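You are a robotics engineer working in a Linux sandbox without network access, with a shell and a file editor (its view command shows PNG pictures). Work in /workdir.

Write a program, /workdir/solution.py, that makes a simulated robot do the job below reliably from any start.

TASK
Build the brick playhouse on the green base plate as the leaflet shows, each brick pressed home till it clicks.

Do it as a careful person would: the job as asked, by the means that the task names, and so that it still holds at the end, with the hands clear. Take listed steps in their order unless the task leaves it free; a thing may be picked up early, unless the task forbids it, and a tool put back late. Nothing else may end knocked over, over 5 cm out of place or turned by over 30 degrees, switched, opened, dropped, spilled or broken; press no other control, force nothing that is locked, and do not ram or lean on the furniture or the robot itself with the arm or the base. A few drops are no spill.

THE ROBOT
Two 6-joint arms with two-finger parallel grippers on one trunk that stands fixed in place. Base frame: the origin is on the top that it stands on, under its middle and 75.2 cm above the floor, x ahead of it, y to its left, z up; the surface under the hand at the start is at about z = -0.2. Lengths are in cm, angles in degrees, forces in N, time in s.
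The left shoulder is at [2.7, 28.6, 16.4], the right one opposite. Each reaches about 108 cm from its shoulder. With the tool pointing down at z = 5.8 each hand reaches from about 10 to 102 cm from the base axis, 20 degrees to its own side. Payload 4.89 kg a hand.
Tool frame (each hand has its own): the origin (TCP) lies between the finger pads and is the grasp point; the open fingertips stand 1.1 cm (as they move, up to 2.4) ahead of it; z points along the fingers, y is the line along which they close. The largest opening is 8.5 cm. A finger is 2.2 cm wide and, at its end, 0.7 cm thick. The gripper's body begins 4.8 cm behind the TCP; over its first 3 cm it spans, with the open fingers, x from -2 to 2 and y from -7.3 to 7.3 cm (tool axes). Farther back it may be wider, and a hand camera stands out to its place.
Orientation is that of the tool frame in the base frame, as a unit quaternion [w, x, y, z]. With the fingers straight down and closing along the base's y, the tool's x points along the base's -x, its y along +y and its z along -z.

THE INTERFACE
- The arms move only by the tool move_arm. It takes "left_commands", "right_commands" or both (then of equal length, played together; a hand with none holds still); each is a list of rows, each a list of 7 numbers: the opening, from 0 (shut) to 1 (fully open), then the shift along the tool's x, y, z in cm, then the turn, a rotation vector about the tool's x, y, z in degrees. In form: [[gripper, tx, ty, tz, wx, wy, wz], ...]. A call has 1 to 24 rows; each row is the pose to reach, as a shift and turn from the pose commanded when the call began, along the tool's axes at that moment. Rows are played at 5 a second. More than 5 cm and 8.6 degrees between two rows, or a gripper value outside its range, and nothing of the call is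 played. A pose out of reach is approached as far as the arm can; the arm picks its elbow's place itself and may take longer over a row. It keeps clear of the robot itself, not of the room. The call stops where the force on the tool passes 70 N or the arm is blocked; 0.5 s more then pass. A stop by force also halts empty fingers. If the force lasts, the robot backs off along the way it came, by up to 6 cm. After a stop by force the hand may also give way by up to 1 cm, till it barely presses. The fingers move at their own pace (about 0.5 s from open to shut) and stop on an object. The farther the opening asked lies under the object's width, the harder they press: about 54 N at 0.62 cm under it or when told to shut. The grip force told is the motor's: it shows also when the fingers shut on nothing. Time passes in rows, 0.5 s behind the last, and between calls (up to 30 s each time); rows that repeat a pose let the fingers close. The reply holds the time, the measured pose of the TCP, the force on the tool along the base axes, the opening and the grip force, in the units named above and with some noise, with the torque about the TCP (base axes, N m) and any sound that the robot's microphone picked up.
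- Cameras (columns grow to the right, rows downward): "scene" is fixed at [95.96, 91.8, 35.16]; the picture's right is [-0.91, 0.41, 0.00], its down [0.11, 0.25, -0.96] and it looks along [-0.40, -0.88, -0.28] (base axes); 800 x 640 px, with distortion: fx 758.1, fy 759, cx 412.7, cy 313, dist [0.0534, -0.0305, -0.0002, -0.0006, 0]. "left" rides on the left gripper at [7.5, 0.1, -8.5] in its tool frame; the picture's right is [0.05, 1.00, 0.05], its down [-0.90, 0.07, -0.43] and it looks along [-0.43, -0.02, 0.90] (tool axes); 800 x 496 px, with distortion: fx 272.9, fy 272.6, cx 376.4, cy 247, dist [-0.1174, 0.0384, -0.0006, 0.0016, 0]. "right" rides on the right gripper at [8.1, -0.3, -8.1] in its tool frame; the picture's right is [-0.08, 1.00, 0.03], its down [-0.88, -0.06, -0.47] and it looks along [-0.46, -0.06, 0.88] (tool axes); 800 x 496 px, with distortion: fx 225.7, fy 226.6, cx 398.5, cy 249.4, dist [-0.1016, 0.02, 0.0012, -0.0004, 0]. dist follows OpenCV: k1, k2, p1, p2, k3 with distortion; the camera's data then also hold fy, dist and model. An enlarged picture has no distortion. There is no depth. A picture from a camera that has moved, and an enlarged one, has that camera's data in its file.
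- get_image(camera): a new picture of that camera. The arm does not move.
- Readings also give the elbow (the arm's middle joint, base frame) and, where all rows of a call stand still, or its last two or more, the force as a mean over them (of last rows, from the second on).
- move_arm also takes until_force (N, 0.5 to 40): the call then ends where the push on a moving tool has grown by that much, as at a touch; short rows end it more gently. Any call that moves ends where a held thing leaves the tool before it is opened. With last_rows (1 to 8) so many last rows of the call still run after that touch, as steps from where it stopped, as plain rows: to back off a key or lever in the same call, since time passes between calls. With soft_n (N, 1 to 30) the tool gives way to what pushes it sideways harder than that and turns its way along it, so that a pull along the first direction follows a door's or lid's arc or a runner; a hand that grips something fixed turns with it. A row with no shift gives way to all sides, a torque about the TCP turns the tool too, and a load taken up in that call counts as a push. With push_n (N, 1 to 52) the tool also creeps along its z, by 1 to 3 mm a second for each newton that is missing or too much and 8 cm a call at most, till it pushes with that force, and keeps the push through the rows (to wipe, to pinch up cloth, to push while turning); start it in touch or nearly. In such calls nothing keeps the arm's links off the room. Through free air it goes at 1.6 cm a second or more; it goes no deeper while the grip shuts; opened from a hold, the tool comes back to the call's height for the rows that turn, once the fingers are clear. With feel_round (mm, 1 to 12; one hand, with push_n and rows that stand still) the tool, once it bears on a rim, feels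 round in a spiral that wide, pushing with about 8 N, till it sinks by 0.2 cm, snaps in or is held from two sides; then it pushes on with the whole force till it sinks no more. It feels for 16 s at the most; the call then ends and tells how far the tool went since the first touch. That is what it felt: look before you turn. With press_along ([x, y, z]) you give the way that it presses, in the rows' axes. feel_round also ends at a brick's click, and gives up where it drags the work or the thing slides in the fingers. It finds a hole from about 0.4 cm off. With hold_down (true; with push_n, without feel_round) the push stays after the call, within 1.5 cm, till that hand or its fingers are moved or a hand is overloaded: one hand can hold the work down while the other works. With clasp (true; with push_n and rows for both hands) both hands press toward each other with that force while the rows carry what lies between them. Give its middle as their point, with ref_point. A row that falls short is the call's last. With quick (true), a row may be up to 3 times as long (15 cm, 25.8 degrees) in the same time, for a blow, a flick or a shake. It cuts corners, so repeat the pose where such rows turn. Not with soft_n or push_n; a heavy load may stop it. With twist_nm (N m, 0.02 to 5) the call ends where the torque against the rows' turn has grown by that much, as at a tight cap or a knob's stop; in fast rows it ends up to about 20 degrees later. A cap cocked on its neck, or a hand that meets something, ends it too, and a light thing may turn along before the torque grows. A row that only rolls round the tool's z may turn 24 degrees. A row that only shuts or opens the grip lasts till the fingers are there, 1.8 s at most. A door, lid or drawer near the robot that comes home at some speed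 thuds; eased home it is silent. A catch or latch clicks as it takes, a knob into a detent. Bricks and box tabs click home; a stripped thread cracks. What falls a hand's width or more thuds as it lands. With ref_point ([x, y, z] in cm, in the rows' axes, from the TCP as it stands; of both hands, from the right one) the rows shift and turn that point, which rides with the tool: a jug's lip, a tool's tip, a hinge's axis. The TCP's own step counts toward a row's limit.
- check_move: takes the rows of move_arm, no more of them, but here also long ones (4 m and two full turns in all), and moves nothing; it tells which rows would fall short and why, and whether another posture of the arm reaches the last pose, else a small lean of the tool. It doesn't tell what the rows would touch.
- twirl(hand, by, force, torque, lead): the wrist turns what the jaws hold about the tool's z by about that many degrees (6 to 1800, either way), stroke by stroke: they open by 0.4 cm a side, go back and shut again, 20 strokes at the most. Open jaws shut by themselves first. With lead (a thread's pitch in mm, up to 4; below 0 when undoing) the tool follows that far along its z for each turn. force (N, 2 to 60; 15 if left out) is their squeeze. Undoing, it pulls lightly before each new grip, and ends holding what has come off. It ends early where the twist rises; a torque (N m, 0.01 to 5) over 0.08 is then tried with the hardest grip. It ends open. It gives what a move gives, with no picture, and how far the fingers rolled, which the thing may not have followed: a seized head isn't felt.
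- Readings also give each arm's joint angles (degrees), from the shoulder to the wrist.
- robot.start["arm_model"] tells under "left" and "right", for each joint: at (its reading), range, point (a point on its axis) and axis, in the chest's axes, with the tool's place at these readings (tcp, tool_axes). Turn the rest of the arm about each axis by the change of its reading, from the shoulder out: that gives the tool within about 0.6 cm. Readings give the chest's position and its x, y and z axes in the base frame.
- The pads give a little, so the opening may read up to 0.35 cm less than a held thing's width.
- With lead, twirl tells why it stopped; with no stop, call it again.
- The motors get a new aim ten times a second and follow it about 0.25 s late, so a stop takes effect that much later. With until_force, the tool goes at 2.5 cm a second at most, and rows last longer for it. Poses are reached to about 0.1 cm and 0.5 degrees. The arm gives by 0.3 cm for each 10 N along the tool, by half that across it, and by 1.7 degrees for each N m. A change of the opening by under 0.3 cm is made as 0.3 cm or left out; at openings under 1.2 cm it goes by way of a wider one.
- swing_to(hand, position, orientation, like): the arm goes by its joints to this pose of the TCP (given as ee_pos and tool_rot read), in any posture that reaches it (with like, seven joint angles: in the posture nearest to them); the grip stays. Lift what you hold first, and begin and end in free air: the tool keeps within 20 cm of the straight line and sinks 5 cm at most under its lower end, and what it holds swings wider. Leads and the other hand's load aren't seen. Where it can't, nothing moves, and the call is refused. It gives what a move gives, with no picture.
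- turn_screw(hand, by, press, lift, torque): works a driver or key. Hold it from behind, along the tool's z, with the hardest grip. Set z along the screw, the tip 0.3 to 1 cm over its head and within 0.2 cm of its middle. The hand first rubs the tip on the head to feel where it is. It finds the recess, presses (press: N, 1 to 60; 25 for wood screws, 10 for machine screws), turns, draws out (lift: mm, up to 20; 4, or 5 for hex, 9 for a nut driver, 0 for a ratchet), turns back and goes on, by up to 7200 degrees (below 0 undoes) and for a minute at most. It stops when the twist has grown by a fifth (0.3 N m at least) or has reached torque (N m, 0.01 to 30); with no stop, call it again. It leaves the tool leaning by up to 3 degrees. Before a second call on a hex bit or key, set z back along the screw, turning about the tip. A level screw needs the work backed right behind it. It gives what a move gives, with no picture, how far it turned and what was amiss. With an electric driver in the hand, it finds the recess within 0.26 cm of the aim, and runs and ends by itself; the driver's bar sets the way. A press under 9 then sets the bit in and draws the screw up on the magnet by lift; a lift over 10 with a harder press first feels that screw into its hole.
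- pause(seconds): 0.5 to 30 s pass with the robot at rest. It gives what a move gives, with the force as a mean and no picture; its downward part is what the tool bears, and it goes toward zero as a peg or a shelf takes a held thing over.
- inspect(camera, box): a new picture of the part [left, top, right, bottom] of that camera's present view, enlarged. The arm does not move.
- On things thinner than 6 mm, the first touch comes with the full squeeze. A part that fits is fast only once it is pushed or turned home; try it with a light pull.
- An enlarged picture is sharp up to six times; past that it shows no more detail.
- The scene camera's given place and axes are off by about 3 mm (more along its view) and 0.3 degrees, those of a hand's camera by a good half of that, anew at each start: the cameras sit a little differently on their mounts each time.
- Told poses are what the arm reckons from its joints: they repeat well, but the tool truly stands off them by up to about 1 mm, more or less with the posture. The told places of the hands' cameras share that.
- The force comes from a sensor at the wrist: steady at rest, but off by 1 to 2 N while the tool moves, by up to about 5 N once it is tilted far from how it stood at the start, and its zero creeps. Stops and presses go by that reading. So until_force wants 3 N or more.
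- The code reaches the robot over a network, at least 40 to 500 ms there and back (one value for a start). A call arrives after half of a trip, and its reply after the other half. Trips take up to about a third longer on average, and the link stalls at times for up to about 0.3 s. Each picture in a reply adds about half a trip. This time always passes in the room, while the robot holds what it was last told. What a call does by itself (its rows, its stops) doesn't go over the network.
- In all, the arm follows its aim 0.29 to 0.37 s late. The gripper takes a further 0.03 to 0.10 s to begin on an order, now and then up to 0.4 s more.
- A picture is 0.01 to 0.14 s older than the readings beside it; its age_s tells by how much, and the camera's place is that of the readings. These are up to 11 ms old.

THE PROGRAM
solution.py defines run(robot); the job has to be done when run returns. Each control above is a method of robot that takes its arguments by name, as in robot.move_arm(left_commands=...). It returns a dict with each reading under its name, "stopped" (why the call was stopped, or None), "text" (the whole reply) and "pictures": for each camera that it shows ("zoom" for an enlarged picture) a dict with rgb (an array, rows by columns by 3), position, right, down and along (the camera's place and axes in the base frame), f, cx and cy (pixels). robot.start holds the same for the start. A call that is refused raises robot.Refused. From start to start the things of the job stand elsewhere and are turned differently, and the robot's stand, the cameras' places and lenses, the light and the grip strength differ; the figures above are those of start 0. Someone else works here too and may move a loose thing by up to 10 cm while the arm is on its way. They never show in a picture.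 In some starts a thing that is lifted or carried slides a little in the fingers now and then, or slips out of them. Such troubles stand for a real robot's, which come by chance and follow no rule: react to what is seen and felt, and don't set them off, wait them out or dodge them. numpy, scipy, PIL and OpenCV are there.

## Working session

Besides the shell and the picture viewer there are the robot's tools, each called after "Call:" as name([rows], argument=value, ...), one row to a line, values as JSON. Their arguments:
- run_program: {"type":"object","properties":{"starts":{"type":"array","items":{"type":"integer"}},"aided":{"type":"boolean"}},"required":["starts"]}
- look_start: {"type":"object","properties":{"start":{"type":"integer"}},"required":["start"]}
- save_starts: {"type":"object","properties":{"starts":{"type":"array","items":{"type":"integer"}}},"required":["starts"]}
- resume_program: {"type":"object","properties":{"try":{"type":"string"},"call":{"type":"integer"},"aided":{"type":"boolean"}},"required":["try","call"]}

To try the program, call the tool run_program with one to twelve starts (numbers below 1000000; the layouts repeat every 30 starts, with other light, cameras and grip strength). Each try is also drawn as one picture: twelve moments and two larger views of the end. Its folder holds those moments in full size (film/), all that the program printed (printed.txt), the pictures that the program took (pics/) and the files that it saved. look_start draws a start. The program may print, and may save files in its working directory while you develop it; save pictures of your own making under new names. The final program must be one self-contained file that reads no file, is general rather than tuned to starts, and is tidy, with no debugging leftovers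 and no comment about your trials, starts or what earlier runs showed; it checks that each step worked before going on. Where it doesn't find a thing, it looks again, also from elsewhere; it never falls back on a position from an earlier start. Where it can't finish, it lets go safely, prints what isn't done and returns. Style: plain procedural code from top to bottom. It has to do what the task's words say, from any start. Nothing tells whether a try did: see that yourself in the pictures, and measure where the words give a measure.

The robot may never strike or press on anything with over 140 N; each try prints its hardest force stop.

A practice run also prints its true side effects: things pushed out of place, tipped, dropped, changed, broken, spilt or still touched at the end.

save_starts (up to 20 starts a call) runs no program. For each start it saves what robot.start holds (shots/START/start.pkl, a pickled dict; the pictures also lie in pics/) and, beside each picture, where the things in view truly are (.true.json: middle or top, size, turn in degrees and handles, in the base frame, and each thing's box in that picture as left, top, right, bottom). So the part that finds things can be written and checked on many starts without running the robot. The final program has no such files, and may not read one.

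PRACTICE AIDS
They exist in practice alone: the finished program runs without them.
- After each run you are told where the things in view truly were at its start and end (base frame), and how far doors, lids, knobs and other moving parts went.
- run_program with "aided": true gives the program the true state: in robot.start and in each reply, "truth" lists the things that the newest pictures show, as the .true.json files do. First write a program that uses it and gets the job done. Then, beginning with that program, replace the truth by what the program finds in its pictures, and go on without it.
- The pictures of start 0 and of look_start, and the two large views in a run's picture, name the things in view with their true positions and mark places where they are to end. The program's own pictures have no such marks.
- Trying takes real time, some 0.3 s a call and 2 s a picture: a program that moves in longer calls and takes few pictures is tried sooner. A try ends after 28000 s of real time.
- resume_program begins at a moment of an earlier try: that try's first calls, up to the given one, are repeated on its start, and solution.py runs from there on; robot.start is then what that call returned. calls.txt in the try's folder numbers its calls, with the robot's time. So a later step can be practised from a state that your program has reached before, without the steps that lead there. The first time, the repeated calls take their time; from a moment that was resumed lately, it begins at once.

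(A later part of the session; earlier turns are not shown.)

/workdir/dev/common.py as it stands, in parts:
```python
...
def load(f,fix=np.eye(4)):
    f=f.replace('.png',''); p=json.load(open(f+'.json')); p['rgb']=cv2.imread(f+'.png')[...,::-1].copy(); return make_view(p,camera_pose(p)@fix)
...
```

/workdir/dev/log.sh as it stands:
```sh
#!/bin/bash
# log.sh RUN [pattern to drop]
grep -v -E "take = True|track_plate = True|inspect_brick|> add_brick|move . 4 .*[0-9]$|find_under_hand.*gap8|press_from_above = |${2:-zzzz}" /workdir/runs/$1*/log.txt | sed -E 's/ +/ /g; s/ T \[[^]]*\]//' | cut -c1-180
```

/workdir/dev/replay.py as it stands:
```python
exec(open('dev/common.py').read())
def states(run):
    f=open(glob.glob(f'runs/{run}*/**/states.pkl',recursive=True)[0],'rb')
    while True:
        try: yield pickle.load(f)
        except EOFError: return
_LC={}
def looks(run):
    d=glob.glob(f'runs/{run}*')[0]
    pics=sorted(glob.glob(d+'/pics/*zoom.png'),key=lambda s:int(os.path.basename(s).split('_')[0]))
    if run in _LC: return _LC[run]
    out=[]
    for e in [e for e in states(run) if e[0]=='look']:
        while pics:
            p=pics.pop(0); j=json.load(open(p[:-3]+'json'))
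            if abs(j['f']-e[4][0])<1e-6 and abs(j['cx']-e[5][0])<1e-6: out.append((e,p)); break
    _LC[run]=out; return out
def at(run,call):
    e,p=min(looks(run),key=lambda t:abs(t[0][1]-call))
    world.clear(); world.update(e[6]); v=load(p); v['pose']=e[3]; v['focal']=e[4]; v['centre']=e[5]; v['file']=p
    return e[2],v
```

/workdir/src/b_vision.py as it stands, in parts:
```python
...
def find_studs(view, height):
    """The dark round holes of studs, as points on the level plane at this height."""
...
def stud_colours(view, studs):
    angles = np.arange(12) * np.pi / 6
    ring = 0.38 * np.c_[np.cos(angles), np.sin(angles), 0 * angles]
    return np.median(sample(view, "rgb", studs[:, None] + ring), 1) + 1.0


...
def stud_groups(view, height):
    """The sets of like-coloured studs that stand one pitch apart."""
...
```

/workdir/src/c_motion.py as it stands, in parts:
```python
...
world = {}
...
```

View /workdir/start0/pics/000_scene.png

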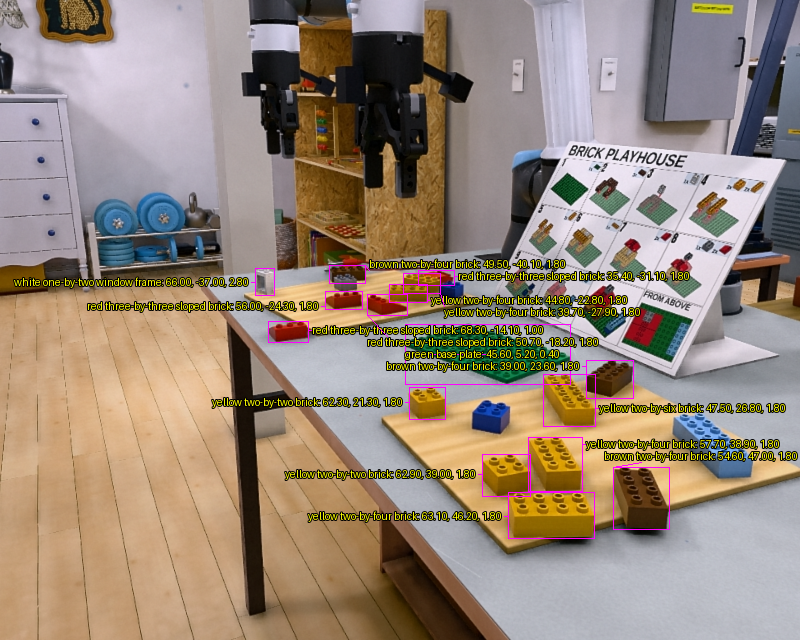

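View /workdir/dev/leafA.png

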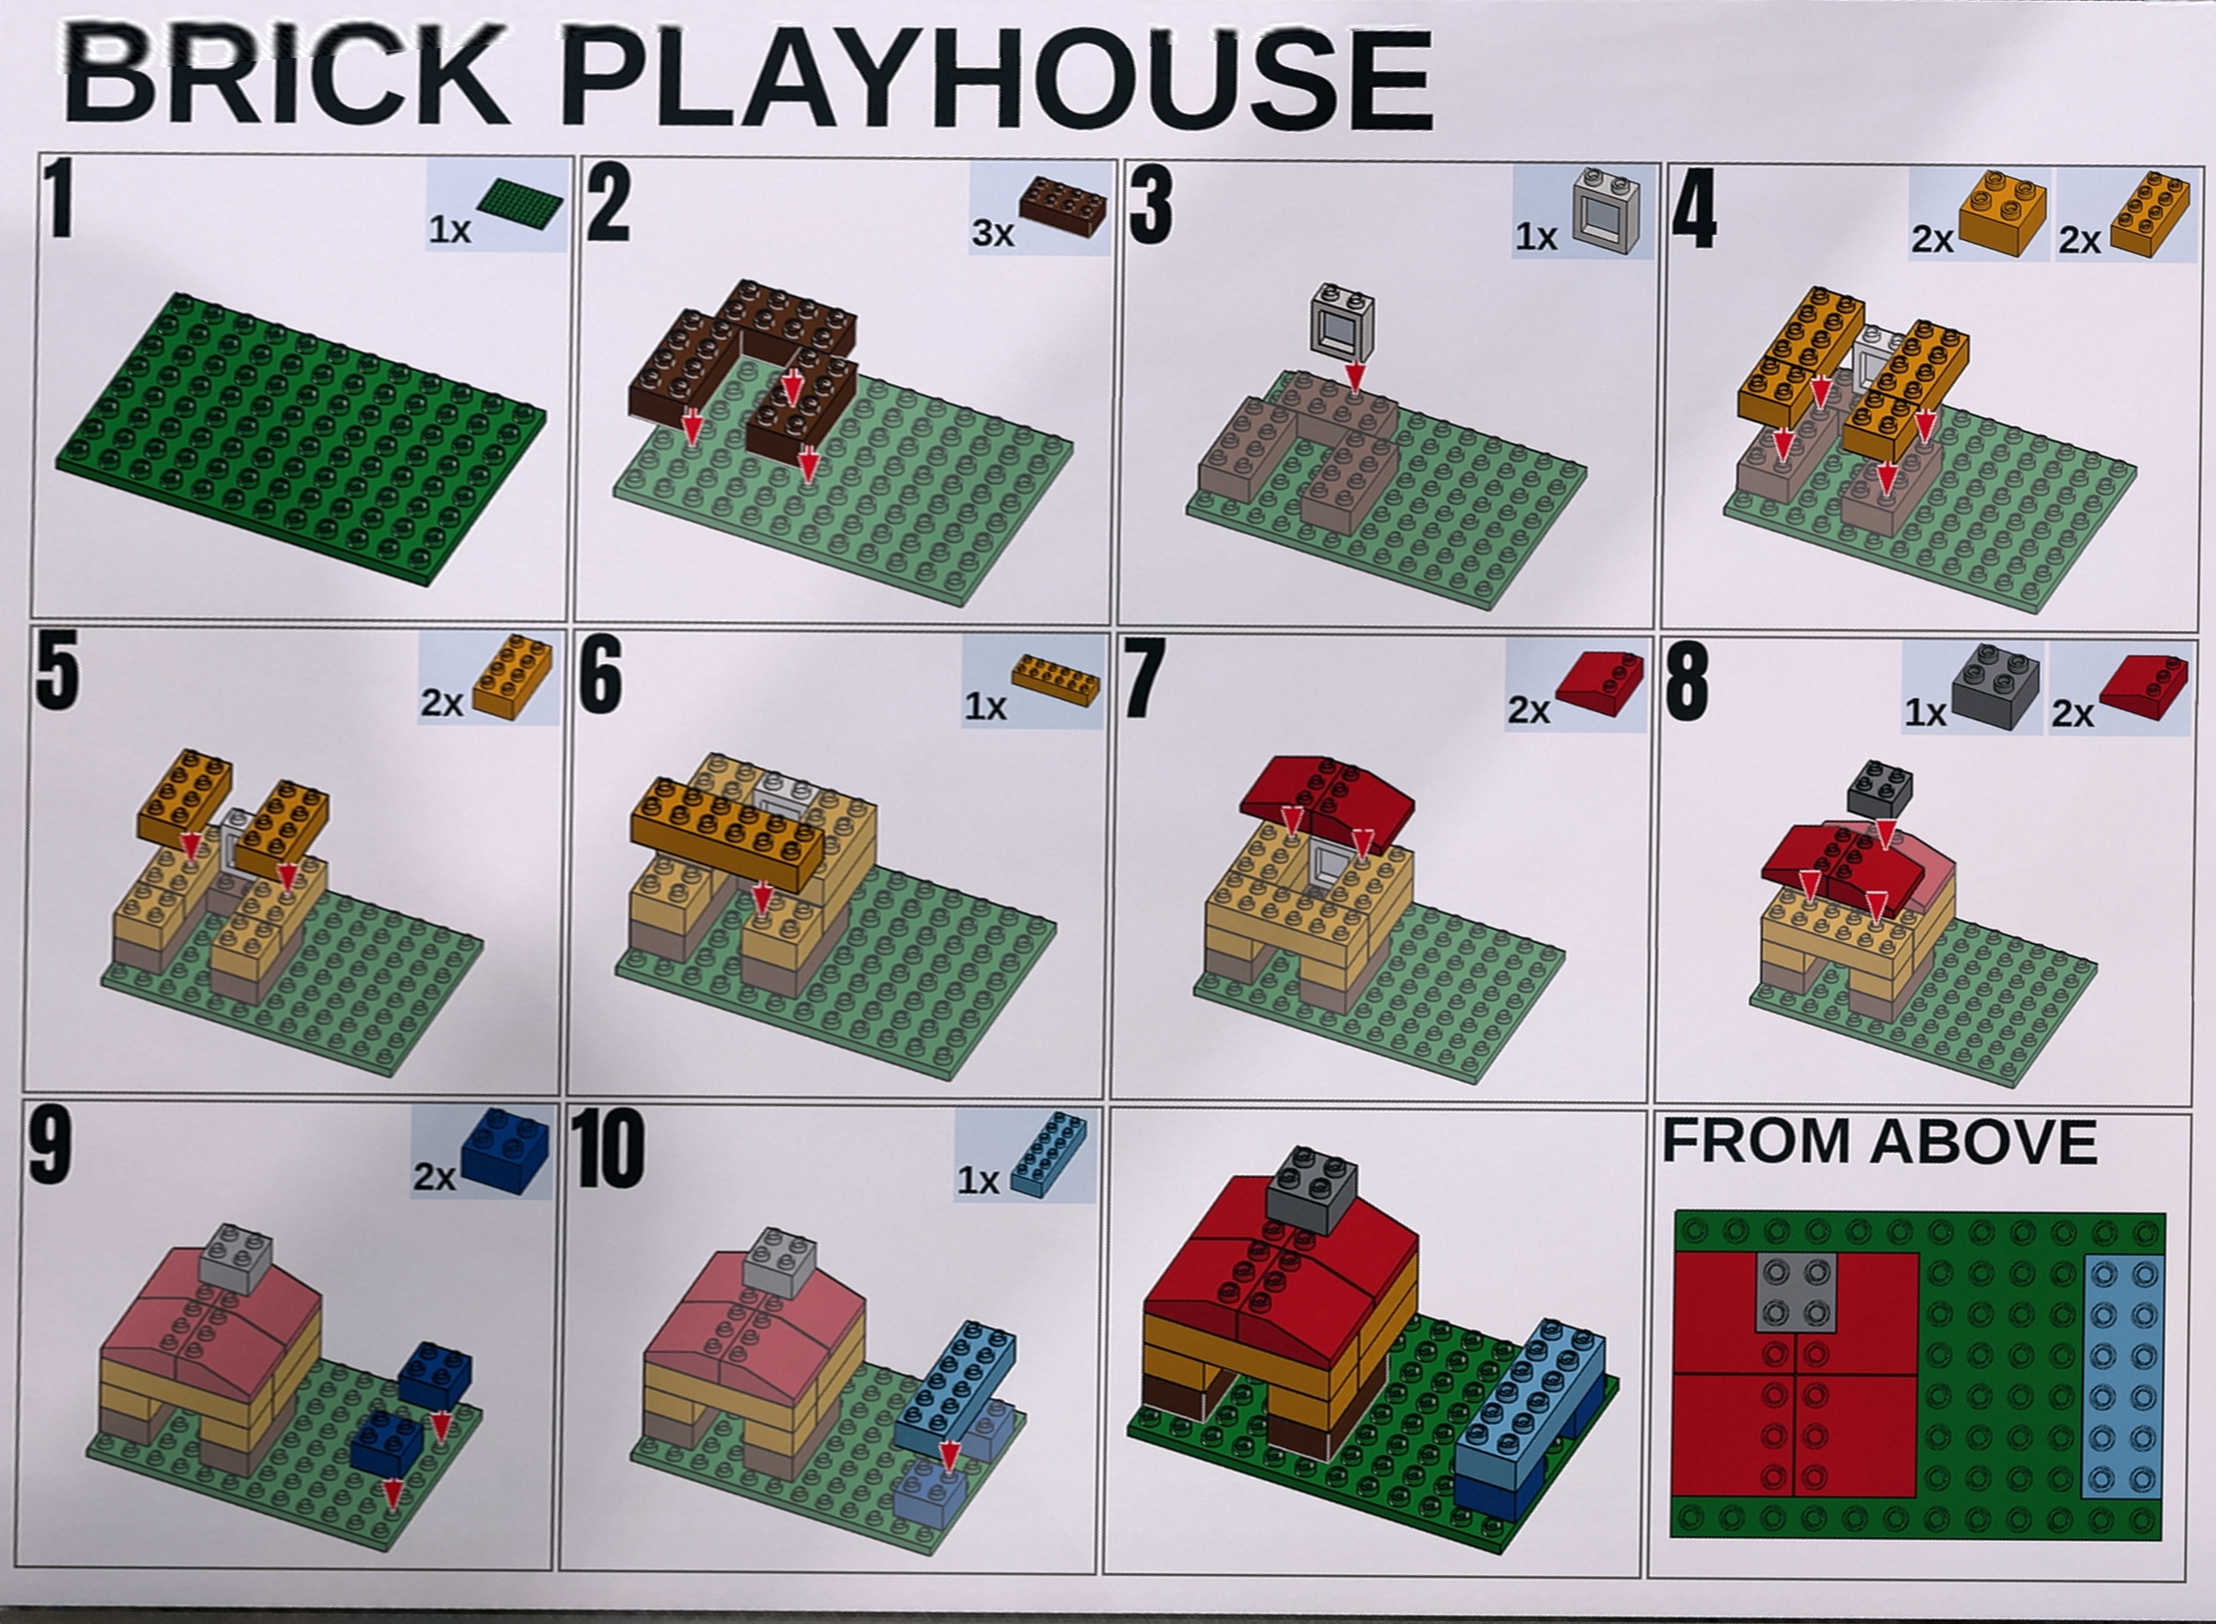

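```bash
cd /workdir && cat > dev/t8.py <<'EOF'
exec(open('dev/replay.py').read())
import pickle
out=[]
for run in ['014_start1','014_start2','014_start4','015_start5','015_start7','015_start8','015_start34']:
    L=looks(run)
    for e,p in L:
        st=e[6]
        if st[e[2]]['load'] is not None or e[3][2,3]<18: continue
        if e[1]>200: break
        hand,v=at(run,e[1])
        studs=find_studs(v,world['table']+3.1)
        for g in stud_groups(v,world['table']+3.1):
            c=np.median(stud_colours(v,g[1]),0)
            ext=(int(g[2].real.max()),int(g[2].imag.max()))
            out.append((run,e[1],hand,g[0],ext,len(g[1]),g[1].mean(0),c))
pickle.dump(out,open('dev/colours.pkl','wb'))
EOF
time python3 dev/t8.py; python3 - <<'EOF'
import pickle,numpy as np
out=pickle.load(open('/workdir/dev/colours.pkl','rb'))
import matplotlib
EOF
```

```text
Traceback (most recent call last):
  File "/workdir/dev/t8.py", line 8, in <module>
    if st[e[2]]['load'] is not None or e[3][2,3]<18: continue
       ~~~~~~~~^^^^^^^^
KeyError: 'load'

real	0m0.567s
user	0m0.640s
sys	0m0.063s
Traceback (most recent call last):
  File "<stdin>", line 2, in <module>
FileNotFoundError: [Errno 2] No such file or directory: '/workdir/dev/colours.pkl'
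```

```bash
cd /workdir && sed -i "s/st\[e\[2\]\]\['load'\] is not None/st[e[2]].get('load') is not None/" dev/t8.py && time python3 dev/t8.py; python3 - <<'EOF'
import pickle,numpy as np
out=pickle.load(open('/workdir/dev/colours.pkl','rb'))
import collections
for run in sorted({o[0] for o in out}):
  for hand in ('left','right'):
    hs=[]
    for o in out:
        if o[0]==run and o[2]==hand and o[3] in('red','brown','yellow') and o[5]>=3:
            r,g,b=o[7]; hs.append(((g-b)/max(r-b,1),o[4],int(r)))
    hs.sort()
    def rng(l): return f"{l[0][0]:.2f}-{l[-1][0]:.2f}(R{min(x[2] for x in l)}-{max(x[2] for x in l)},n{len(l)})" if l else '-'
    gr=[[hs[0]]]
    for h in hs[1:]:
        if h[0]-gr[-1][-1][0]>0.05: gr.append([])
        gr[-1].append(h)
    print(run,hand,*[rng(g) for g in gr])
EOF
```

```text
014_start1 left 0.15-0.15(R245-245,n1) 0.48-0.55(R113-137,n10) 0.71-0.80(R249-256,n25)
014_start1 right 0.10-0.11(R211-252,n16) 0.27-0.27(R227-227,n1) 0.52-0.56(R119-136,n6) 0.73-0.80(R242-256,n15)
014_start2 left 0.07-0.09(R221-237,n3) 0.48-0.56(R96-127,n14) 0.72-0.79(R215-256,n24)
014_start2 right 0.08-0.10(R199-237,n16) 0.46-0.52(R97-127,n8) 0.73-0.75(R233-254,n13) 0.80-0.80(R256-256,n1)
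014_start4 left 0.18-0.19(R161-197,n3) 0.50-0.57(R89-98,n8) 0.73-0.79(R165-227,n14)
014_start4 right 0.16-0.19(R165-190,n13) 0.52-0.60(R80-94,n8) 0.74-0.81(R178-202,n13)
015_start34 left 0.02-0.02(R217-217,n1) 0.07-0.07(R192-192,n1) 0.33-0.46(R101-122,n16) 0.59-0.72(R196-237,n25)
015_start34 right 0.04-0.08(R167-207,n14) 0.40-0.48(R84-103,n10) 0.59-0.67(R193-227,n20)
015_start5 left 0.44-0.47(R94-120,n5) 0.61-0.71(R215-253,n35)
015_start5 right 0.06-0.09(R164-190,n24) 0.41-0.45(R87-104,n18) 0.56-0.64(R192-220,n15)
015_start7 left 0.04-0.04(R244-244,n1) 0.50-0.57(R105-141,n9) 0.74-0.88(R224-256,n41)
015_start7 right 0.11-0.13(R199-241,n13) 0.57-0.60(R104-125,n10) 0.80-0.84(R242-255,n10)
015_start8 left 0.13-0.13(R209-214,n2) 0.56-0.57(R103-110,n5) 0.76-0.80(R194-233,n29)
015_start8 right 0.12-0.14(R186-236,n14) 0.55-0.59(R90-127,n18)
real	1m14.963s
user	1m12.577s
sys	0m3.014s
```

```bash
cd /workdir && python3 - <<'EOF'
import pickle,numpy as np
out=pickle.load(open('/workdir/dev/colours.pkl','rb'))
for run in sorted({o[0] for o in out}):
    hs=sorted((int(o[7][1]),o[4]) for o in out if o[0]==run and o[3] in('red','brown','yellow') and o[4][1]==1 and o[5]>=3)
    g=np.array([h[0] for h in hs]); k=np.argmax(np.diff(np.log(g)))
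    oth={n:np.array([o[7] for o in out if o[0]==run and o[3]==n and o[4]==e and o[5]>=(e[0]+1)*(e[1]+1)*0.7]) for n,e in (('grey',(1,1)),('blue',(1,1)))}
    oth['lb']=np.array([o[7] for o in out if o[0]==run and o[3] in('grey','blue') and o[4]==(5,1)])
    oth['win']=np.array([o[7] for o in out if o[0]==run and o[3] in('grey',) and o[4]==(1,0)])
    oth['green']=np.array([o[7] for o in out if o[0]==run and o[5]>20])
    sat=lambda c:(c.max(1)-c.min(1))/c.max(1)
    print(run,'brown G',g[0],g[k],'yellow G',g[k+1],g[-1],*[f"{n} {np.median(c,0).astype(int)} s{sat(c).min():.2f}-{sat(c).max():.2f}" for n,c in oth.items() if len(c)])
EOF
bash dev/log.sh 015_start7 | sed -n '/=== brick 12/,/=== brick 15/p' | head -150
```

```text
014_start1 brown G 70 96 yellow G 189 216 grey [180 192 176] s0.05-0.08 blue [ 50 106 201] s0.29-0.82 lb [173 232 256] s0.31-0.33 win [248 248 235] s0.04-0.07 green [ 38 166  62] s0.54-0.87
014_start2 brown G 59 87 yellow G 167 213 grey [171 182 184] s0.05-0.10 blue [ 36  97 207] s0.50-0.87 lb [142 205 250] s0.37-0.44 win [255 256 250] s0.01-0.03 green [ 49 150  86] s0.53-0.79
014_start4 brown G 53 69 yellow G 134 182 grey [138 140 156] s0.11-0.12 blue [ 36  73 186] s0.60-0.84 lb [127 165 236] s0.44-0.48 win [235 233 240] s0.03-0.03 green [ 34 150 104] s0.60-0.84
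015_start34 brown G 56 95 yellow G 138 182 grey [149 147 153] s0.04-0.05 blue [ 46  90 181] s0.60-0.82 lb [146 189 241] s0.37-0.42 win [207 197 194] s0.04-0.07 green [ 49 141  74] s0.43-0.73
015_start5 brown G 51 81 yellow G 137 193 grey [138 131 131] s0.05-0.05 blue [ 49  89 169] s0.58-0.79 lb [146 186 221] s0.27-0.35 win [216 200 189] s0.12-0.14 green [ 49 123  75] s0.44-0.70
015_start7 brown G 69 106 yellow G 184 229 grey [173 195 220] s0.20-0.22 blue [ 44 107 247] s0.29-0.89 lb [164 228 256] s0.35-0.39 win [218 242 254] s0.12-0.15 green [ 41 149  66] s0.59-0.80
015_start8 brown G 61 88 yellow G 156 191 grey [148 165 171] s0.10-0.15 blue [ 34  87 197] s0.77-0.85 lb [125 186 242] s0.48-0.48 win [233 243 236] s0.00-0.18 green [ 57 178  97] s0.60-0.84
[318] === brick 12 t 611.6 real 712
[318] choose_pick = pick(right roof slope [ 60.44 -14.87 0.48]y107.0t[-0. 0.5] q0.97 tips[0. 0.6 0.92]y-90.0t[0. 0.] w4.8 gap5.8 c-0.3) 
[321] choose_pick = pick(right roof slope [ 60.43 -14.83 0.45]y107.1t[0.1 0.3] q0.98 tips[0. 0.6 0.92]y-90.0t[0. 0.] w4.8 gap5.8 c-0.3) 
[327] seat_error = (12.632, -3.739, -3.713) 
[329] find_under_hand = q0.94 gap4.75[ 0.57 0.01 -3.01]y90.1t[0.2 0.3]
[329] seat_error = (0.066, 1.998, 2.012) 
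[329] seat_error = (0.066, 1.998, 2.012) 
[330] move r 5 [55.08 -2.78 9.37]y-68.1t[ 0. -0.3] F [-1.1, -0.4, 3.4] gap 4.75
[331] find_under_hand = q0.91 gap4.75[ 0.62 0.03 -3.04]y90.1t[0. 0.2]
[331] seat_error = (0.080, 0.269, 0.283) 
[331] seat_error = (0.017, 0.380, 0.394) 
[332] move r [55.08 -2.78 9.35]y-68.1t[ 0. -0.4] F [-2.4, -1.2, 8.7] gap 4.75
[333] move r [55.06 -2.77 9.32]y-68.2t[ 0.1 -0.6] F [-1.3, -1.9, 14.7] gap 4.75
[334] move r [55.08 -2.78 9.29]y-68.2t[ 0.3 -0.6] F [-4.5, -1.2, 21.7] gap 4.75
[335] move r [55.07 -2.77 9.08]y-68.2t[ 0.4 -0.7] F [-2.4, 0.9, 22.6] gap 4.75
[336] move r [55.07 -2.77 9.06]y-68.2t[ 0.6 -0.7] F [-0.1, -0.6, 29.2] gap 4.75
[337] move r [55.07 -2.77 9.04]y-68.2t[ 0.5 -0.6] F [-0.5, -0.9, 33.0] gap 4.75
[338] move r [55.08 -2.78 8.98]y-68.2t[ 0.8 -0.4] F [-2.5, -2.1, 40.3] gap 4.75 heard: click
[339] press = True 
[343] seat_error = (0.050, -0.054, -0.030) 
[343] add_brick = True 
[343] === brick 13 t 657.8 real 769
[343] choose_pick = pick(right roof slope [ 54.02 -25.11 0.34]y-151.7t[-0.5 -0.1] q0.95 tips[0. 0.6 0.92]y90.0t[0. 0.] w4.8 gap5.8 c-0.1) 
[345] choose_pick = pick(right roof slope [ 54. -25.11 0.45]y-152.1t[-0.1 -0.8] q0.98 tips[0. 0.6 0.92]y90.0t[0. 0.] w4.8 gap5.8 c-0.1) 
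[351] seat_error = (26.367, -3.666, -3.635) 
[353] find_under_hand = q0.97 gap4.75[-0.58 0.02 -3.2 ]y-90.0t[-0.9 -0.1]
[353] seat_error = (0.254, 3.312, 3.349) 
[353] seat_error = (0.254, 3.312, 3.349) 
[354] move r 5 [53.71 0.66 9.52]y-67.8t[ 0.1 -0.9] F [-1.3, -0.9, 3.5] gap 4.75
[355] find_under_hand = q0.97 gap4.75[-0.56 -0. -3.14]y-90.5t[-0.6 -0.7]
[355] seat_error = (0.030, 0.323, 0.358) 
[355] seat_error = (0.028, 0.380, 0.415) 
[356] move r [53.72 0.66 9.49]y-67.8t[ 0.1 -0.8] F [-2.7, -1.9, 9.2] gap 4.75
[357] move r [53.71 0.65 9.47]y-67.8t[ 0.3 -0.6] F [-1.6, -0.6, 15.0] gap 4.75
[358] move r [53.71 0.64 9.47]y-67.8t[ 0.3 -0.5] F [-3.2, -2.0, 21.8] gap 4.75
[359] move r [53.7 0.61 9.37]y-68.0t[ 0.5 -0.6] F [0.0, -3.0, 24.2] gap 4.75
[360] move r [53.71 0.61 9.19]y-68.0t[ 0.5 -0.6] F [-2.6, -0.6, 28.1] gap 4.75
[361] move r [53.71 0.62 9.18]y-68.0t[ 0.6 -0.7] F [0.0, -1.6, 33.8] gap 4.75
[362] move r [53.71 0.62 9.14]y-68.0t[ 0.7 -0.8] F [-4.1, -0.5, 40.1] gap 4.75
[363] move r [53.71 0.66 8.92]y-68.0t[ 0.9 -0.8] F [-0.5, -0.9, 40.8] gap 4.75
[364] press = False 
[368] seat_error = (0.019, 0.002, 0.145) 
[368] > press_from_above (right, roof slope, [-2.4 2.4 6.4]y90.0t[0. 0.])
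[370] move r 5 [54.07 -0.2 10.83]y-68.1t[-0.3 -0. ] F [-1.3, -0.5, 1.1] gap 0.0 stopped in row 11 
[371] move r [54.05 -0.22 10.82]y-68.1t[ 0.2 -0. ] F [1.3, 1.2, 6.8] gap 0.0
[372] move r [54.05 -0.22 10.82]y-68.0t[0.2 0.1] F [-1.1, 0.1, 13.2] gap 0.0
[373] move r [54.05 -0.22 10.81]y-68.0t[0.3 0.1] F [-2.7, -0.9, 19.9] gap 0.0
[374] move r [54.05 -0.22 10.81]y-68.0t[0.3 0.1] F [-4.4, -1.8, 26.8] gap 0.0
[375] move r [54.04 -0.23 10.8 ]y-68.0t[0.5 0.2] F [-3.9, -0.9, 32.9] gap 0.0
[376] move r [54.03 -0.23 10.8 ]y-68.0t[0.7 0.2] F [-3.6, -0.3, 38.7] gap 0.0
[377] move r [54.03 -0.23 10.8 ]y-68.0t[0.8 0.3] F [-5.3, -1.5, 45.5] gap 0.0
[378] move r [54.02 -0.23 10.79]y-68.0t[1. 0.1] F [-2.6, -2.3, 51.5] gap 0.0
[379] press = False 
[382] seat_error = (0.018, -0.019, 0.109) 
[382] > press_from_above (right, roof slope, [-2.4 2.4 6.4]y90.0t[0. 0.])
[384] move r 5 [54.07 -0.23 10.85]y-68.0t[0.2 0.1] F [-0.4, -0.7, 0.9] gap 0.0 stopped in row 11 
[385] move r [54.08 -0.23 10.84]y-68.0t[0.2 0.1] F [-2.2, -1.4, 7.1] gap 0.0
[386] move r [54.07 -0.23 10.84]y-68.0t[0.4 0.3] F [-1.6, -0.5, 13.0] gap 0.0
[387] move r [54.07 -0.24 10.83]y-68.0t[0.5 0.2] F [-2.9, -1.5, 19.3] gap 0.0
[388] move r [54.07 -0.24 10.83]y-68.0t[0.6 0.3] F [-3.0, -1.0, 25.4] gap 0.0
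[389] move r [54.06 -0.25 10.82]y-68.0t[0.9 0.3] F [-2.3, 0.0, 31.0] gap 0.0
[390] move r [54.05 -0.24 10.82]y-68.0t[1. 0.1] F [-2.1, -3.1, 37.7] gap 0.0
[391] move r [54.05 -0.24 10.82]y-68.0t[1.2 0.3] F [-1.4, -1.7, 43.7] gap 0.0
[392] move r [54.05 -0.24 10.81]y-68.0t[1.3 0.2] F [-3.1, -2.6, 50.3] gap 0.0
[393] move r [54.04 -0.25 10.81]y-68.0t[1.5 0.2] F [-2.2, -1.2, 56.2] gap 0.0
[394] press = False 
[397] seat_error = (0.020, -0.024, 0.107) 
[397] > press_from_above (right, roof slope, [-2.4 2.4 6.4]y90.0t[0. 0.])
[399] move r 5 [54.1 -0.18 10.84]y-68.0t[-0.2 0. ] F [-0.4, -0.2, 0.9] gap 0.0 stopped in row 11 
[400] move r [54.05 -0.22 10.83]y-68.0t[0. 0.] F [-1.2, -0.9, 7.0] gap 0.0
[401] move r [54.05 -0.22 10.84]y-68.0t[0.3 0.1] F [-0.2, 0.0, 13.1] gap 0.0
[402] move r [54.05 -0.22 10.83]y-68.0t[0.3 0.1] F [-2.1, -0.8, 19.6] gap 0.0
[403] move r [54.05 -0.23 10.83]y-68.0t[0.4 0.2] F [-2.0, -0.1, 25.8] gap 0.0
[404] move r [54.05 -0.23 10.82]y-68.0t[0.4 0.2] F [-3.6, -0.9, 32.5] gap 0.0
[405] move r [54.04 -0.23 10.82]y-68.0t[0.8 0.3] F [-3.4, -0.3, 38.6] gap 0.0
[406] move r [54.03 -0.23 10.82]y-68.0t[ 0.9 -0.1] F [-3.2, -3.2, 45.2] gap 0.0
[407] move r [54.03 -0.23 10.81]y-68.0t[1.1 0. ] F [-2.2, -1.9, 51.0] gap 0.0
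[408] press = False 
[411] seat_error = (0.016, -0.023, 0.099) 
[411] add_brick = True 
[411] === brick 14 t 773.0 real 958
[411] choose_pick = pick(right roof slope [ 62.2 -29.31 0.39]y-123.0t[ 0.1 -0. ] q0.94 tips[0.8 1.6 2.09]y0.0t[0. 0.] w0.9 gap1.9 c3.5) 
[413] choose_pick = pick(right roof slope [ 62.2 -29.32 0.47]y-123.0t[-0.1 0.2] q0.91 tips[0.8 1.6 2.09]y0.0t[0. 0.] w0.9 gap1.9 c3.5) 
[419] seat_error = (28.068, -3.731, -3.711) 
[422] find_under_hand = q0.83 gap0.92[-0.81 -1.62 -4.48]y0.3t[-1. -0.1]
[422] seat_error = (0.173, 3.421, 3.456) 
[422] seat_error = (0.173, 3.421, 3.456) 
[423] move r 5 [59.94 0.37 10.89]y21.8t[0.8 0.1] F [-1.3, -0.4, 2.4] gap 0.92
[424] find_under_hand = q0.76 gap0.92[-0.79 -1.6 -4.48]y0.1t[-0.6 0. ]
[424] seat_error = (0.016, 0.352, 0.371) 
[424] seat_error = (0.007, 0.380, 0.399) 
[428] seat_error = (0.015, 0.344, 0.358) 
[428] > press_from_above (right, roof slope, [-7.2 -2.4 6.4]y-90.0t[0. 0.])
[430] move r 5 [59.14 0.2 11.16]y21.8t[ 0.1 -0.1] F [-0.1, -0.3, 0.7] gap 0.0 stopped in row 9 (
[431] move r [59.14 0.09 11.13]y21.8t[ 0.1 -0.1] F [-2.1, -0.7, 6.1] gap 0.0
[432] move r [59.1 0.11 11.09]y21.8t[ 0.2 -0.4] F [-2.0, 0.9, 11.9] gap 0.0
[433] move r [59.04 0.18 11.01]y21.8t[ 0.2 -0.4] F [-3.1, 2.0, 14.4] gap 0.0
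[434] move r [59.03 0.25 10.92]y21.9t[ 0.3 -0.6] F [-2.9, 4.3, 19.3] gap 0.0
[435] move r [59.02 0.25 10.91]y21.8t[ 0.1 -0.7] F [-1.8, 0.7, 24.5] gap 0.0
[436] move r [59.01 0.25 10.9 ]y21.8t[ 0.1 -0.9] F [-0.3, 2.1, 30.2] gap 0.0
[437] move r [59.04 0.21 10.87]y21.8t[ 0. -1.1] F [-2.0, 0.4, 35.9] gap 0.0
[438] move r [59.03 0.21 10.87]y21.8t[-0.1 -1.3] F [-0.2, 0.2, 41.7] gap 0.0
[439] move r [59.02 0.21 10.87]y21.8t[-0.1 -1.3] F [-1.9, -0.8, 48.0] gap 0.0
[440] move r [59.02 0.21 10.86]y21.8t[-0.1 -1.4] F [-3.7, -1.8, 54.4] gap 0.0
[441] press = False 
[444] seat_error = (0.032, 0.174, 0.387) 
[444] > press_from_above (right, roof slope, [-7.2 -2.4 6.4]y-90.0t[0. 0.])
[446] move r 5 [59.17 0.14 10.9 ]y21.8t[ 0.1 -0.1] F [-0.9, -0.4, 0.8] gap 0.0 stopped in row 11 
[447] move r [59.16 0.13 10.9 ]y21.8t[ 0.1 -0.2] F [0.1, 0.9, 6.1] gap 0.0
[448] move r [59.16 0.13 10.88]y21.8t[ 0.2 -0.4] F [-1.9, 0.0, 12.4] gap 0.0
[449] move r [59.16 0.13 10.88]y21.8t[ 0. -0.4] F [-3.2, -0.9, 18.7] gap 0.0
[450] move r [59.16 0.13 10.87]y21.8t[ 0. -0.5] F [-2.2, 0.1, 24.4] gap 0.0
[451] move r [59.16 0.13 10.87]y21.8t[ 0. -0.5] F [-3.8, -0.7, 30.9] gap 0.0
[452] move r [59.15 0.13 10.87]y21.8t[-0.2 -0.8] F [-0.5, -1.4, 36.5] gap 0.0
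[453] move r [59.14 0.12 10.86]y21.8t[ 0. -1.1] F [0.1, -0.3, 42.0] gap 0.0
[454] move r [59.14 0.12 10.86]y21.8t[ 0. -1.1] F [-1.5, -0.7, 48.5] gap 0.0
[455] move r [59.14 0.12 10.85]y21.8t[ 0. -1.1] F [-2.4, -1.6, 52.8] gap 0.0
[456] press = False 
[459] seat_error = (0.030, 0.177, 0.383) 
[459] > press_from_above (right, roof slope, [-7.2 -2.4 6.4]y-90.0t[0. 0.])
[461] move r 5 [59.18 0.09 10.88]y21.8t[0. 0.1] F [-0.5, -0.1, 1.0] gap 0.0 stopped in row 11 
[462] move r [59.15 0.08 10.86]y21.8t[-0. -0.1] F [0.2, 0.0, 6.1] gap 0.0
[463] move r [59.15 0.08 10.85]y21.8t[-0. -0.1] F [-1.6, -0.4, 12.4] gap 0.0
[464] move r [59.15 0.07 10.85]y21.8t[-0. -0.2] F [-3.0, -1.4, 18.7] gap 0.0
[465] move r [59.15 0.07 10.84]y21.8t[ 0. -0.4] F [-2.5, -0.5, 24.6] gap 0.0
[466] move r [59.14 0.06 10.84]y21.9t[ 0.2 -0.7] F [-1.0, 1.2, 30.5] gap 0.0
[467] move r [59.14 0.06 10.84]y21.9t[ 0.2 -0.7] F [-2.6, 0.2, 37.1] gap 0.0
[468] move r [59.13 0.06 10.83]y21.8t[-0. -0.8] F [-2.4, -2.8, 43.5] gap 0.0
[469] move r [59.13 0.06 10.84]y21.8t[ 0.2 -1. ] F [-1.6, -1.3, 49.1] gap 0.0
[470] move r [59.13 0.05 10.84]y21.8t[ 0.1 -1.2] F [-0.5, -0.4, 52.5] gap 0.0
[471] press = False 
[474] seat_error = (0.028, 0.170, 0.370) 
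[474] > find_again (right, roof slope, [59.16 0.07 14.77])
[482] find_again = None 
[482] choose_pick = None 
[516] survey = None 
[516] missing {'roof slope'}
[516] light blue 2x6 [61.83 39.11 0.34]y80.2t[0. 0.1] q1.00
[516] blue 2x2 [57.03 44.27 0.36]y27.8t[-0.5 -0.1] q1.00
[516] grey 2x2 [ 56.95 -35.95 0.28]y14.9t[-0.1 0.1] q1.00
[516] blue 2x2 [72.9 29.05 0.27]y43.0t[0.3 0.1] q0.99
[516] roof slope [ 35.14 -31.19 0.53]y135.5t[-9.3 11.5] q0.96
[516] choose_pick = None 
[550] survey = None 
[550] missing {'roof slope'}
[550] light blue 2x6 [61.84 39.07 0.29]y-99.8t[ 0.6 -0.2] q0.96
[550] blue 2x2 [72.84 29. 0.44]y43.0t[0.1 0.4] q0.99
[550] blue 2x2 [57.1 44.4 0.13]y28.3t[-0.4 0.3] q0.98
[550] grey 2x2 [ 56.92 -35.92 0.28]y-165.1t[ 0.2 -0.2] q0.97
[550] roof slope [ 35.2 -31.26 0.4 ]y135.6t[-9.5 12. ] q0.95
```

```bash
cd /workdir && python3 - <<'EOF'
import pickle,numpy as np
out=pickle.load(open('/workdir/dev/colours.pkl','rb'))
for run in sorted({o[0] for o in out}):
    w=np.array([o[7] for o in out if o[0]==run and o[3] in('red','brown','yellow') and o[4][1]==1 and o[5]>=3])
    g=np.sort(w[:,1]-w[:,2]); k=np.argmax(np.diff(np.log(g)))
    c=np.array([o[7] for o in out if o[0]==run and o[3] in('grey','blue') and o[4]==(1,1) and o[5]>=3])
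    d=c[:,2]-c[:,0]
    print(run,'brown G-B',g[0],g[k],'yellow',g[k+1],g[-1],'B-R',np.sort(d).astype(int), [x.astype(int) for x in c[(d>50)&(d<110)]])
    print('   odd',[(o[3],o[4],o[5],o[7].astype(int).tolist()) for o in out if o[0]==run and o[3] in ('grey','blue') and o[4] in((3,1),(2,0)) and o[5]>2][:4])
EOF
```

```text
014_start1 brown G-B 40.0 53.0 yellow 138.25 182.0 B-R [-13  -3  -2  -2   0  70 110 136 145 148 153 157 158 172] [array([175, 223, 245])]
   odd []
014_start2 brown G-B 24.25 47.5 yellow 124.5 185.75 B-R [  9  10  12  12  12  15  19 112 149 164 166 168 171 181 192] []
   odd [('blue', (2, 0), 3, [147, 218, 256]), ('blue', (3, 1), 7, [118, 185, 237])]
014_start4 brown G-B 26.75 43.0 yellow 101.0 155.25 B-R [ 17  18  18  19 115 129 148 149 156 156] []
   odd [('blue', (3, 1), 8, [115, 156, 228])]
015_start34 brown G-B 12.75 34.5 yellow 73.75 130.25 B-R [ -3   2   3   3   4   4 113 121 126 126 127 127 134 138 139 146 146 148] []
   odd [('blue', (2, 0), 3, [124, 176, 230])]
015_start5 brown G-B 23.25 31.25 yellow 77.25 139.5 B-R [ -7  -6  -6  -6  -6  83  85  98 102 107 110 113 115 119 120 121 127 130
 132 135 136 142] [array([ 54,  77, 137]), array([ 53,  75, 139]), array([ 56,  85, 154]), array([ 75, 103, 178]), array([ 57,  90, 165])]
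   odd [('blue', (3, 1), 8, [157, 205, 247])]
015_start7 brown G-B 33.5 47.5 yellow 105.0 197.0 B-R [ 45  46  47  48  49  75 104 150 154 177 193 196 201 201 201 202 204 208
 209 214] [array([180, 239, 255]), array([152, 219, 256])]
   odd [('grey', (2, 0), 3, [226, 250, 255]), ('blue', (3, 1), 7, [173, 243, 256])]
015_start8 brown G-B 36.75 53.25 yellow 128.5 166.0 B-R [ 17  18  20  22  25  25 151 157 166 167] []
   odd [('blue', (3, 1), 8, [142, 204, 255]), ('blue', (3, 1), 7, [130, 185, 235])]
```

```bash
cd /workdir && for r in 015_start8 015_start7 ; do echo "#### $r"; bash dev/log.sh $r | sed -n '/=== brick 4/,/=== brick 5/p' | head -62 | cut -c1-130; done; python3 dev/sum.py 015
```

```text
#### 015_start8
[116] === brick 4 t 195.7 real 209
[116] choose_pick = pick(right window [ 61.29 -33.11 -0.2 ]y150.7t[ 0.6 -0.5] q0.97 tips[0. 0. 2.24]y90.0t[0. 0.] w3.2 gap4.2 c0.1
[118] choose_pick = pick(right window [ 61.3 -33.03 -0.11]y150.8t[-0.4 -0.8] q1.00 tips[0. 0. 2.24]y90.0t[0. 0.] w3.2 gap4.2 c0.1)
[124] seat_error = (35.802, 0.164, 0.171) 
[126] find_under_hand = q0.99 gap3.16[-0.05 0.05 -4.62]y-90.1t[0.1 0.4]
[126] seat_error = (0.003, 2.041, 2.050) 
[126] seat_error = (0.003, 2.041, 2.050) 
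[127] move r 5 [45.97 -0.7 6.63]y-178.3t[-0.1 0.2] F [0.6, -0.2, 0.9] gap 3.16 stopped in row 13 
[128] find_under_hand = q0.98 gap3.16[-0.04 0. -4.59]y-90.1t[0.2 0.3]
[128] seat_error = (0.050, 0.419, 0.424) 
[128] seat_error = (0.037, 0.380, 0.385) 
[129] move r [45.97 -0.71 6.63]y-178.3t[-0.2 0.3] F [-0.1, 0.5, 7.4] gap 3.16
[130] move r [45.98 -0.71 6.63]y-178.3t[-0.2 0.2] F [-1.4, 0.9, 13.2] gap 3.16
[131] move r [45.98 -0.7 6.63]y-178.3t[-0.2 0.5] F [-1.3, -3.6, 21.8] gap 3.16
[132] move r [45.98 -0.71 6.62]y-178.3t[-0.3 0.5] F [-0.7, -0.8, 27.4] gap 3.16
[133] move r [46.03 -0.71 6.58]y-178.4t[-0.6 0.8] F [1.6, 1.1, 32.7] gap 3.16
[134] move r [45.85 -0.84 5.76]y-178.3t[-0.6 0.9] F [-0.2, -1.0, 20.9] gap 3.16
[135] press = False 
[139] seat_error = (0.049, 0.041, 0.105) 
[139] > press_from_above (right, window, [-4.8 4. 2.56]y0.0t[0. 0.])
[141] move r 5 [45.79 -0.78 8.34]y-178.3t[ 0.2 -0.1] F [0.5, 0.0, 1.5] gap 0.0 stopped in row 11 
[142] move r [45.79 -0.78 8.33]y-178.3t[ 0.2 -0. ] F [-1.4, -1.1, 8.0] gap 0.0
[143] move r [45.79 -0.78 8.32]y-178.3t[0. 0.1] F [-1.3, 0.4, 14.8] gap 0.0
[144] move r [45.79 -0.79 8.3 ]y-178.3t[0. 0.2] F [-2.9, -0.9, 21.6] gap 0.0
[145] move r [45.72 -0.76 8.3 ]y-178.3t[-0.1 0.3] F [-2.0, -0.8, 26.2] gap 0.0
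[146] move r [45.72 -0.77 8.29]y-178.3t[-0.2 0.3] F [-4.4, -0.6, 33.2] gap 0.0
[147] move r [45.62 -0.78 8.26]y-178.3t[-0.4 0.7] F [-4.7, -1.7, 39.1] gap 0.0
[148] move r [45.52 -0.79 8.24]y-178.3t[-0.4 0.7] F [-6.5, -2.8, 46.4] gap 0.0 heard: click
[149] move r [45.77 -0.77 8.34]y-178.3t[-0. -0.1] F [-1.0, -1.5, 3.8] gap 0.0 heard: pop
[149] press = True 
[152] seat_error = (0.048, 0.004, 0.055) 
[152] add_brick = True 
[152] === brick 5 t 255.3 real 275
#### 015_start7
[123] === brick 4 t 236.3 real 258
[123] choose_pick = pick(right window [ 64.54 -36.59 0.33]y-43.8t[-0.2 -0.4] q0.99 tips[0. 0. 2.24]y-90.0t[0. 0.] w3.2 gap4.2 c0.3
[125] choose_pick = pick(right window [ 64.48 -36.43 0.33]y-43.8t[0.8 0.4] q1.00 tips[0. 0. 2.24]y-90.0t[0. 0.] w3.2 gap4.2 c0.3) 
[131] seat_error = (36.623, 0.181, 0.183) 
[133] find_under_hand = q0.98 gap3.17[-0. -0.01 -4.59]y90.1t[-0.2 -0. ]
[133] seat_error = (0.003, 1.974, 1.984) 
[133] seat_error = (0.003, 1.974, 1.984) 
[134] move r 5 [52.9 -1.66 7.08]y21.6t[-0.2 0.2] F [-1.0, -0.8, 5.2] gap 3.17
[135] find_under_hand = q0.98 gap3.17[-0. 0.01 -4.57]y90.1t[-0.3 0. ]
[135] seat_error = (0.027, 0.299, 0.305) 
[135] seat_error = (0.030, 0.380, 0.386) 
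[136] move r [52.92 -1.66 6.78]y21.6t[-0.2 0.2] F [-1.1, -1.2, 6.4] gap 3.17 heard: click
[137] move r [52.91 -1.67 6.77]y21.6t[-0.1 -0.1] F [-1.4, -1.2, 12.8] gap 3.17
[138] move r [52.91 -1.67 6.77]y21.6t[-0.1 -0.1] F [-2.0, -0.7, 18.1] gap 3.17
[139] move r [52.9 -1.68 6.76]y21.6t[-0.1 -0.3] F [-3.5, -0.4, 26.7] gap 3.17
[140] move r [52.92 -1.66 6.74]y21.6t[-0.1 0. ] F [-0.6, -0.7, 3.5] gap 3.17
[140] press = True 
[144] seat_error = (0.030, -0.021, -0.018) 
[144] add_brick = True 
[144] === brick 5 t 275.6 real 305
015_start5 ok 7 clicks 7 Fmax 28.6 b2@86:TAKEFAIL,find b6@184:surveyx4 b8@382:surveyx8,FAILED
015_start7 ok 13 clicks 12 Fmax 56.2 b6@167:TAKEFAIL,find b13@343:topx3,noclickx4 b14@411:topx3,noclickx3,find,surveyx7,FAILED
015_start8 ok 11 clicks 13 Fmax 67.4 b4@116:POP,top,noclick b12@315:POP,SLIP,topx3,noclickx3,TAKEFAILx2,LAYx4,findx6,NOPLATE,FAILED,low30
015_start34 ok 8 clicks 8 Fmax 29.7 b9@255:surveyx8,FAILED
```

```bash
cd /workdir && cat > dev/sink.py <<'EOF'
import sys,glob,re
for f in sorted(glob.glob(f'/workdir/runs/{sys.argv[1]}*/log.txt')):
    t=open(f).read(); parts=re.split(r'(?=\[\d+\] +=== brick)',t)[1:]
    print(f.split('/')[-2])
    for p in parts:
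        if 'press =' not in p: continue
        b=re.match(r'\[(\d+)\] +=== brick (\d+)',p)[2]
        p=p[:p.index('press =')]
        ms=list(re.finditer(r'move . 5 \[[^\]]* ([-\d.]+) *\].*?F \[[^,]*,[^,]*, ([-\d.]+)\](.*)',p)); m=ms[-1]
        rest=p[m.end():]
        se=re.findall(r'seat_error = \(([-\d.]+), ([-\d.]+)',rest)
        st=[(float(m[1])-float(a),float(F),'click' in x) for a,F,x in re.findall(r'move . \[[^\]]* ([-\d.]+) *\].*?F \[[^,]*,[^,]*, ([-\d.]+)\](.*)',rest)]
        if se: print(' b'+b,len(ms),'S' if 'stopped' in m[3] else '-','F'+m[2],'e',se[0][0],'h',se[0][1],'e2',se[-1][0],'|',' '.join(f"{int(round(100*a))}@{F:.0f}{'C'*c}" for a,F,c in st))
EOF
python3 dev/sink.py 015
```

```text
015_start34
 b1 1 - F3.6 e 0.056 h 0.313 e2 0.008 | 2@7 4@13 6@19 8@22 39@22C 40@26
 b2 1 - F4.5 e 0.045 h 0.308 e2 0.017 | 3@11 5@17 8@23 36@22C 37@30
 b3 1 - F4.3 e 0.045 h 0.313 e2 0.010 | 4@12 5@16 9@23 32@24 33@29C
 b4 1 S F0.9 e 0.036 h 0.394 e2 0.036 | 16@5 28@6 39@11C 40@18 41@24
 b5 1 - F2.1 e 0.069 h 0.287 e2 0.015 | 3@9 7@13 30@14 35@22C 34@25
 b6 1 - F2.4 e 0.038 h 0.327 e2 0.005 | 4@8 5@12 9@17 35@17C 36@24
 b7 2 - F3.0 e 0.109 h 0.230 e2 0.014 | 10@9 30@9 34@14 37@22C 38@28
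 b8 2 - F4.5 e 0.125 h 0.214 e2 0.017 | 5@9 35@10 35@16 36@21 39@27C
015_start5
 b1 1 S F0.9 e 0.029 h 0.382 e2 0.028 | 10@4 12@10 14@16 16@21 42@23C
 b2 2 - F4.4 e 0.053 h 0.301 e2 0.015 | 2@9 4@15 9@21 34@22C 35@26
 b3 1 - F5.2 e 0.051 h 0.300 e2 0.018 | 4@12 6@16 32@17 33@22C 34@28
 b4 1 - F5.5 e 0.043 h 0.426 e2 0.046 | 37@4C 37@12 38@18 38@22 39@29
 b5 1 - F4.2 e 0.055 h 0.300 e2 0.015 | 5@11 9@14 35@15C 37@22 39@25
 b6 1 - F3.4 e 0.043 h 0.307 e2 0.018 | 5@9 28@11 33@16 37@22C 39@27
 b7 2 - F3.5 e 0.126 h 0.213 e2 0.017 | 4@8 31@9 32@15 33@21C 36@26
015_start7
 b1 1 S F0.8 e 0.049 h 0.297 e2 0.015 | 1@7 2@14 4@20 5@24 32@24C
 b2 1 - F2.7 e 0.047 h 0.307 e2 0.010 | 2@8 4@15 5@22 7@28 10@31 39@32C
 b3 1 - F1.7 e 0.056 h 0.294 e2 0.010 | 2@9 3@16 5@22 7@28 15@28 37@34C
 b4 1 - F5.2 e 0.027 h 0.299 e2 0.030 | 30@6C 31@13 31@18 32@27 34@4
 b5 1 - F4.4 e 0.049 h 0.306 e2 0.011 | 4@11 7@17 33@18 34@24C 36@30
 b6 1 - F3.6 e 0.051 h 0.294 e2 0.015 | 2@9 5@16 30@18 30@23 32@30C
 b7 2 - F3.2 e 0.082 h 0.258 e2 0.014 | 3@9 9@14 35@14C 35@21 36@27
 b8 2 - F3.6 e 0.085 h 0.272 e2 0.009 | 2@8 5@14 34@14 35@20C 37@27
 b9 1 S F1.1 e 0.056 h 0.315 e2 0.007 | 0@7 2@13 4@19 4@23 6@29 32@30 43@35C
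 b10 1 - F2.7 e 0.031 h 0.328 e2 0.009 | 3@9 4@16 6@23 9@29 41@30C
 b11 1 S F0.5 e 0.038 h 0.316 e2 0.024 | 1@7 3@13 4@20 4@22 6@30 35@29C
 b12 1 - F3.4 e 0.080 h 0.269 e2 0.017 | 2@9 5@15 8@22 29@23 31@29 33@33 39@40C
 b13 1 - F3.5 e 0.030 h 0.323 e2 0.028 | 3@9 5@15 5@22 15@24 33@28 34@34 38@40 60@41
015_start8
 b1 1 S F0.5 e 0.047 h 0.289 e2 0.027 | 1@7 3@14 7@18 28@21 32@27C
 b2 1 - F3.6 e 0.048 h 0.292 e2 0.022 | 3@9 5@16 11@23 36@22C 38@28
 b3 1 - F3.3 e 0.051 h 0.300 e2 0.014 | 3@10 4@16 5@20 35@22C 36@28
 b4 1 S F0.9 e 0.050 h 0.419 e2 0.037 | 0@7 0@13 0@22 1@27 5@33 87@21
 b5 1 - F4.4 e 0.067 h 0.286 e2 0.018 | 5@11 9@16 32@18 32@23C 35@28
 b6 1 - F2.1 e 0.059 h 0.318 e2 0.007 | 3@8 6@14 33@14 36@20C 36@26
 b7 2 - F3.3 e 0.092 h 0.260 e2 0.030 | 4@8 25@10 35@15C 35@19 36@28
 b8 2 S F0.8 e 0.094 h 0.241 e2 0.020 | 2@6 21@9 33@14C 34@19 35@28
 b9 1 - F4.5 e 0.080 h 0.299 e2 0.010 | 2@9 4@16 7@23 32@23C 37@28
 b10 1 S F0.9 e 0.054 h 0.304 e2 0.009 | 1@8 4@14 10@18 37@17C 38@25
 b11 1 - F2.5 e 0.030 h 0.321 e2 0.019 | 2@7 5@14 31@16 33@20 35@27C
 b12 1 S F1.5 e 0.031 h 0.378 e2 0.030 | 0@8 1@15 1@22 3@28 23@28 34@33 84@29
```

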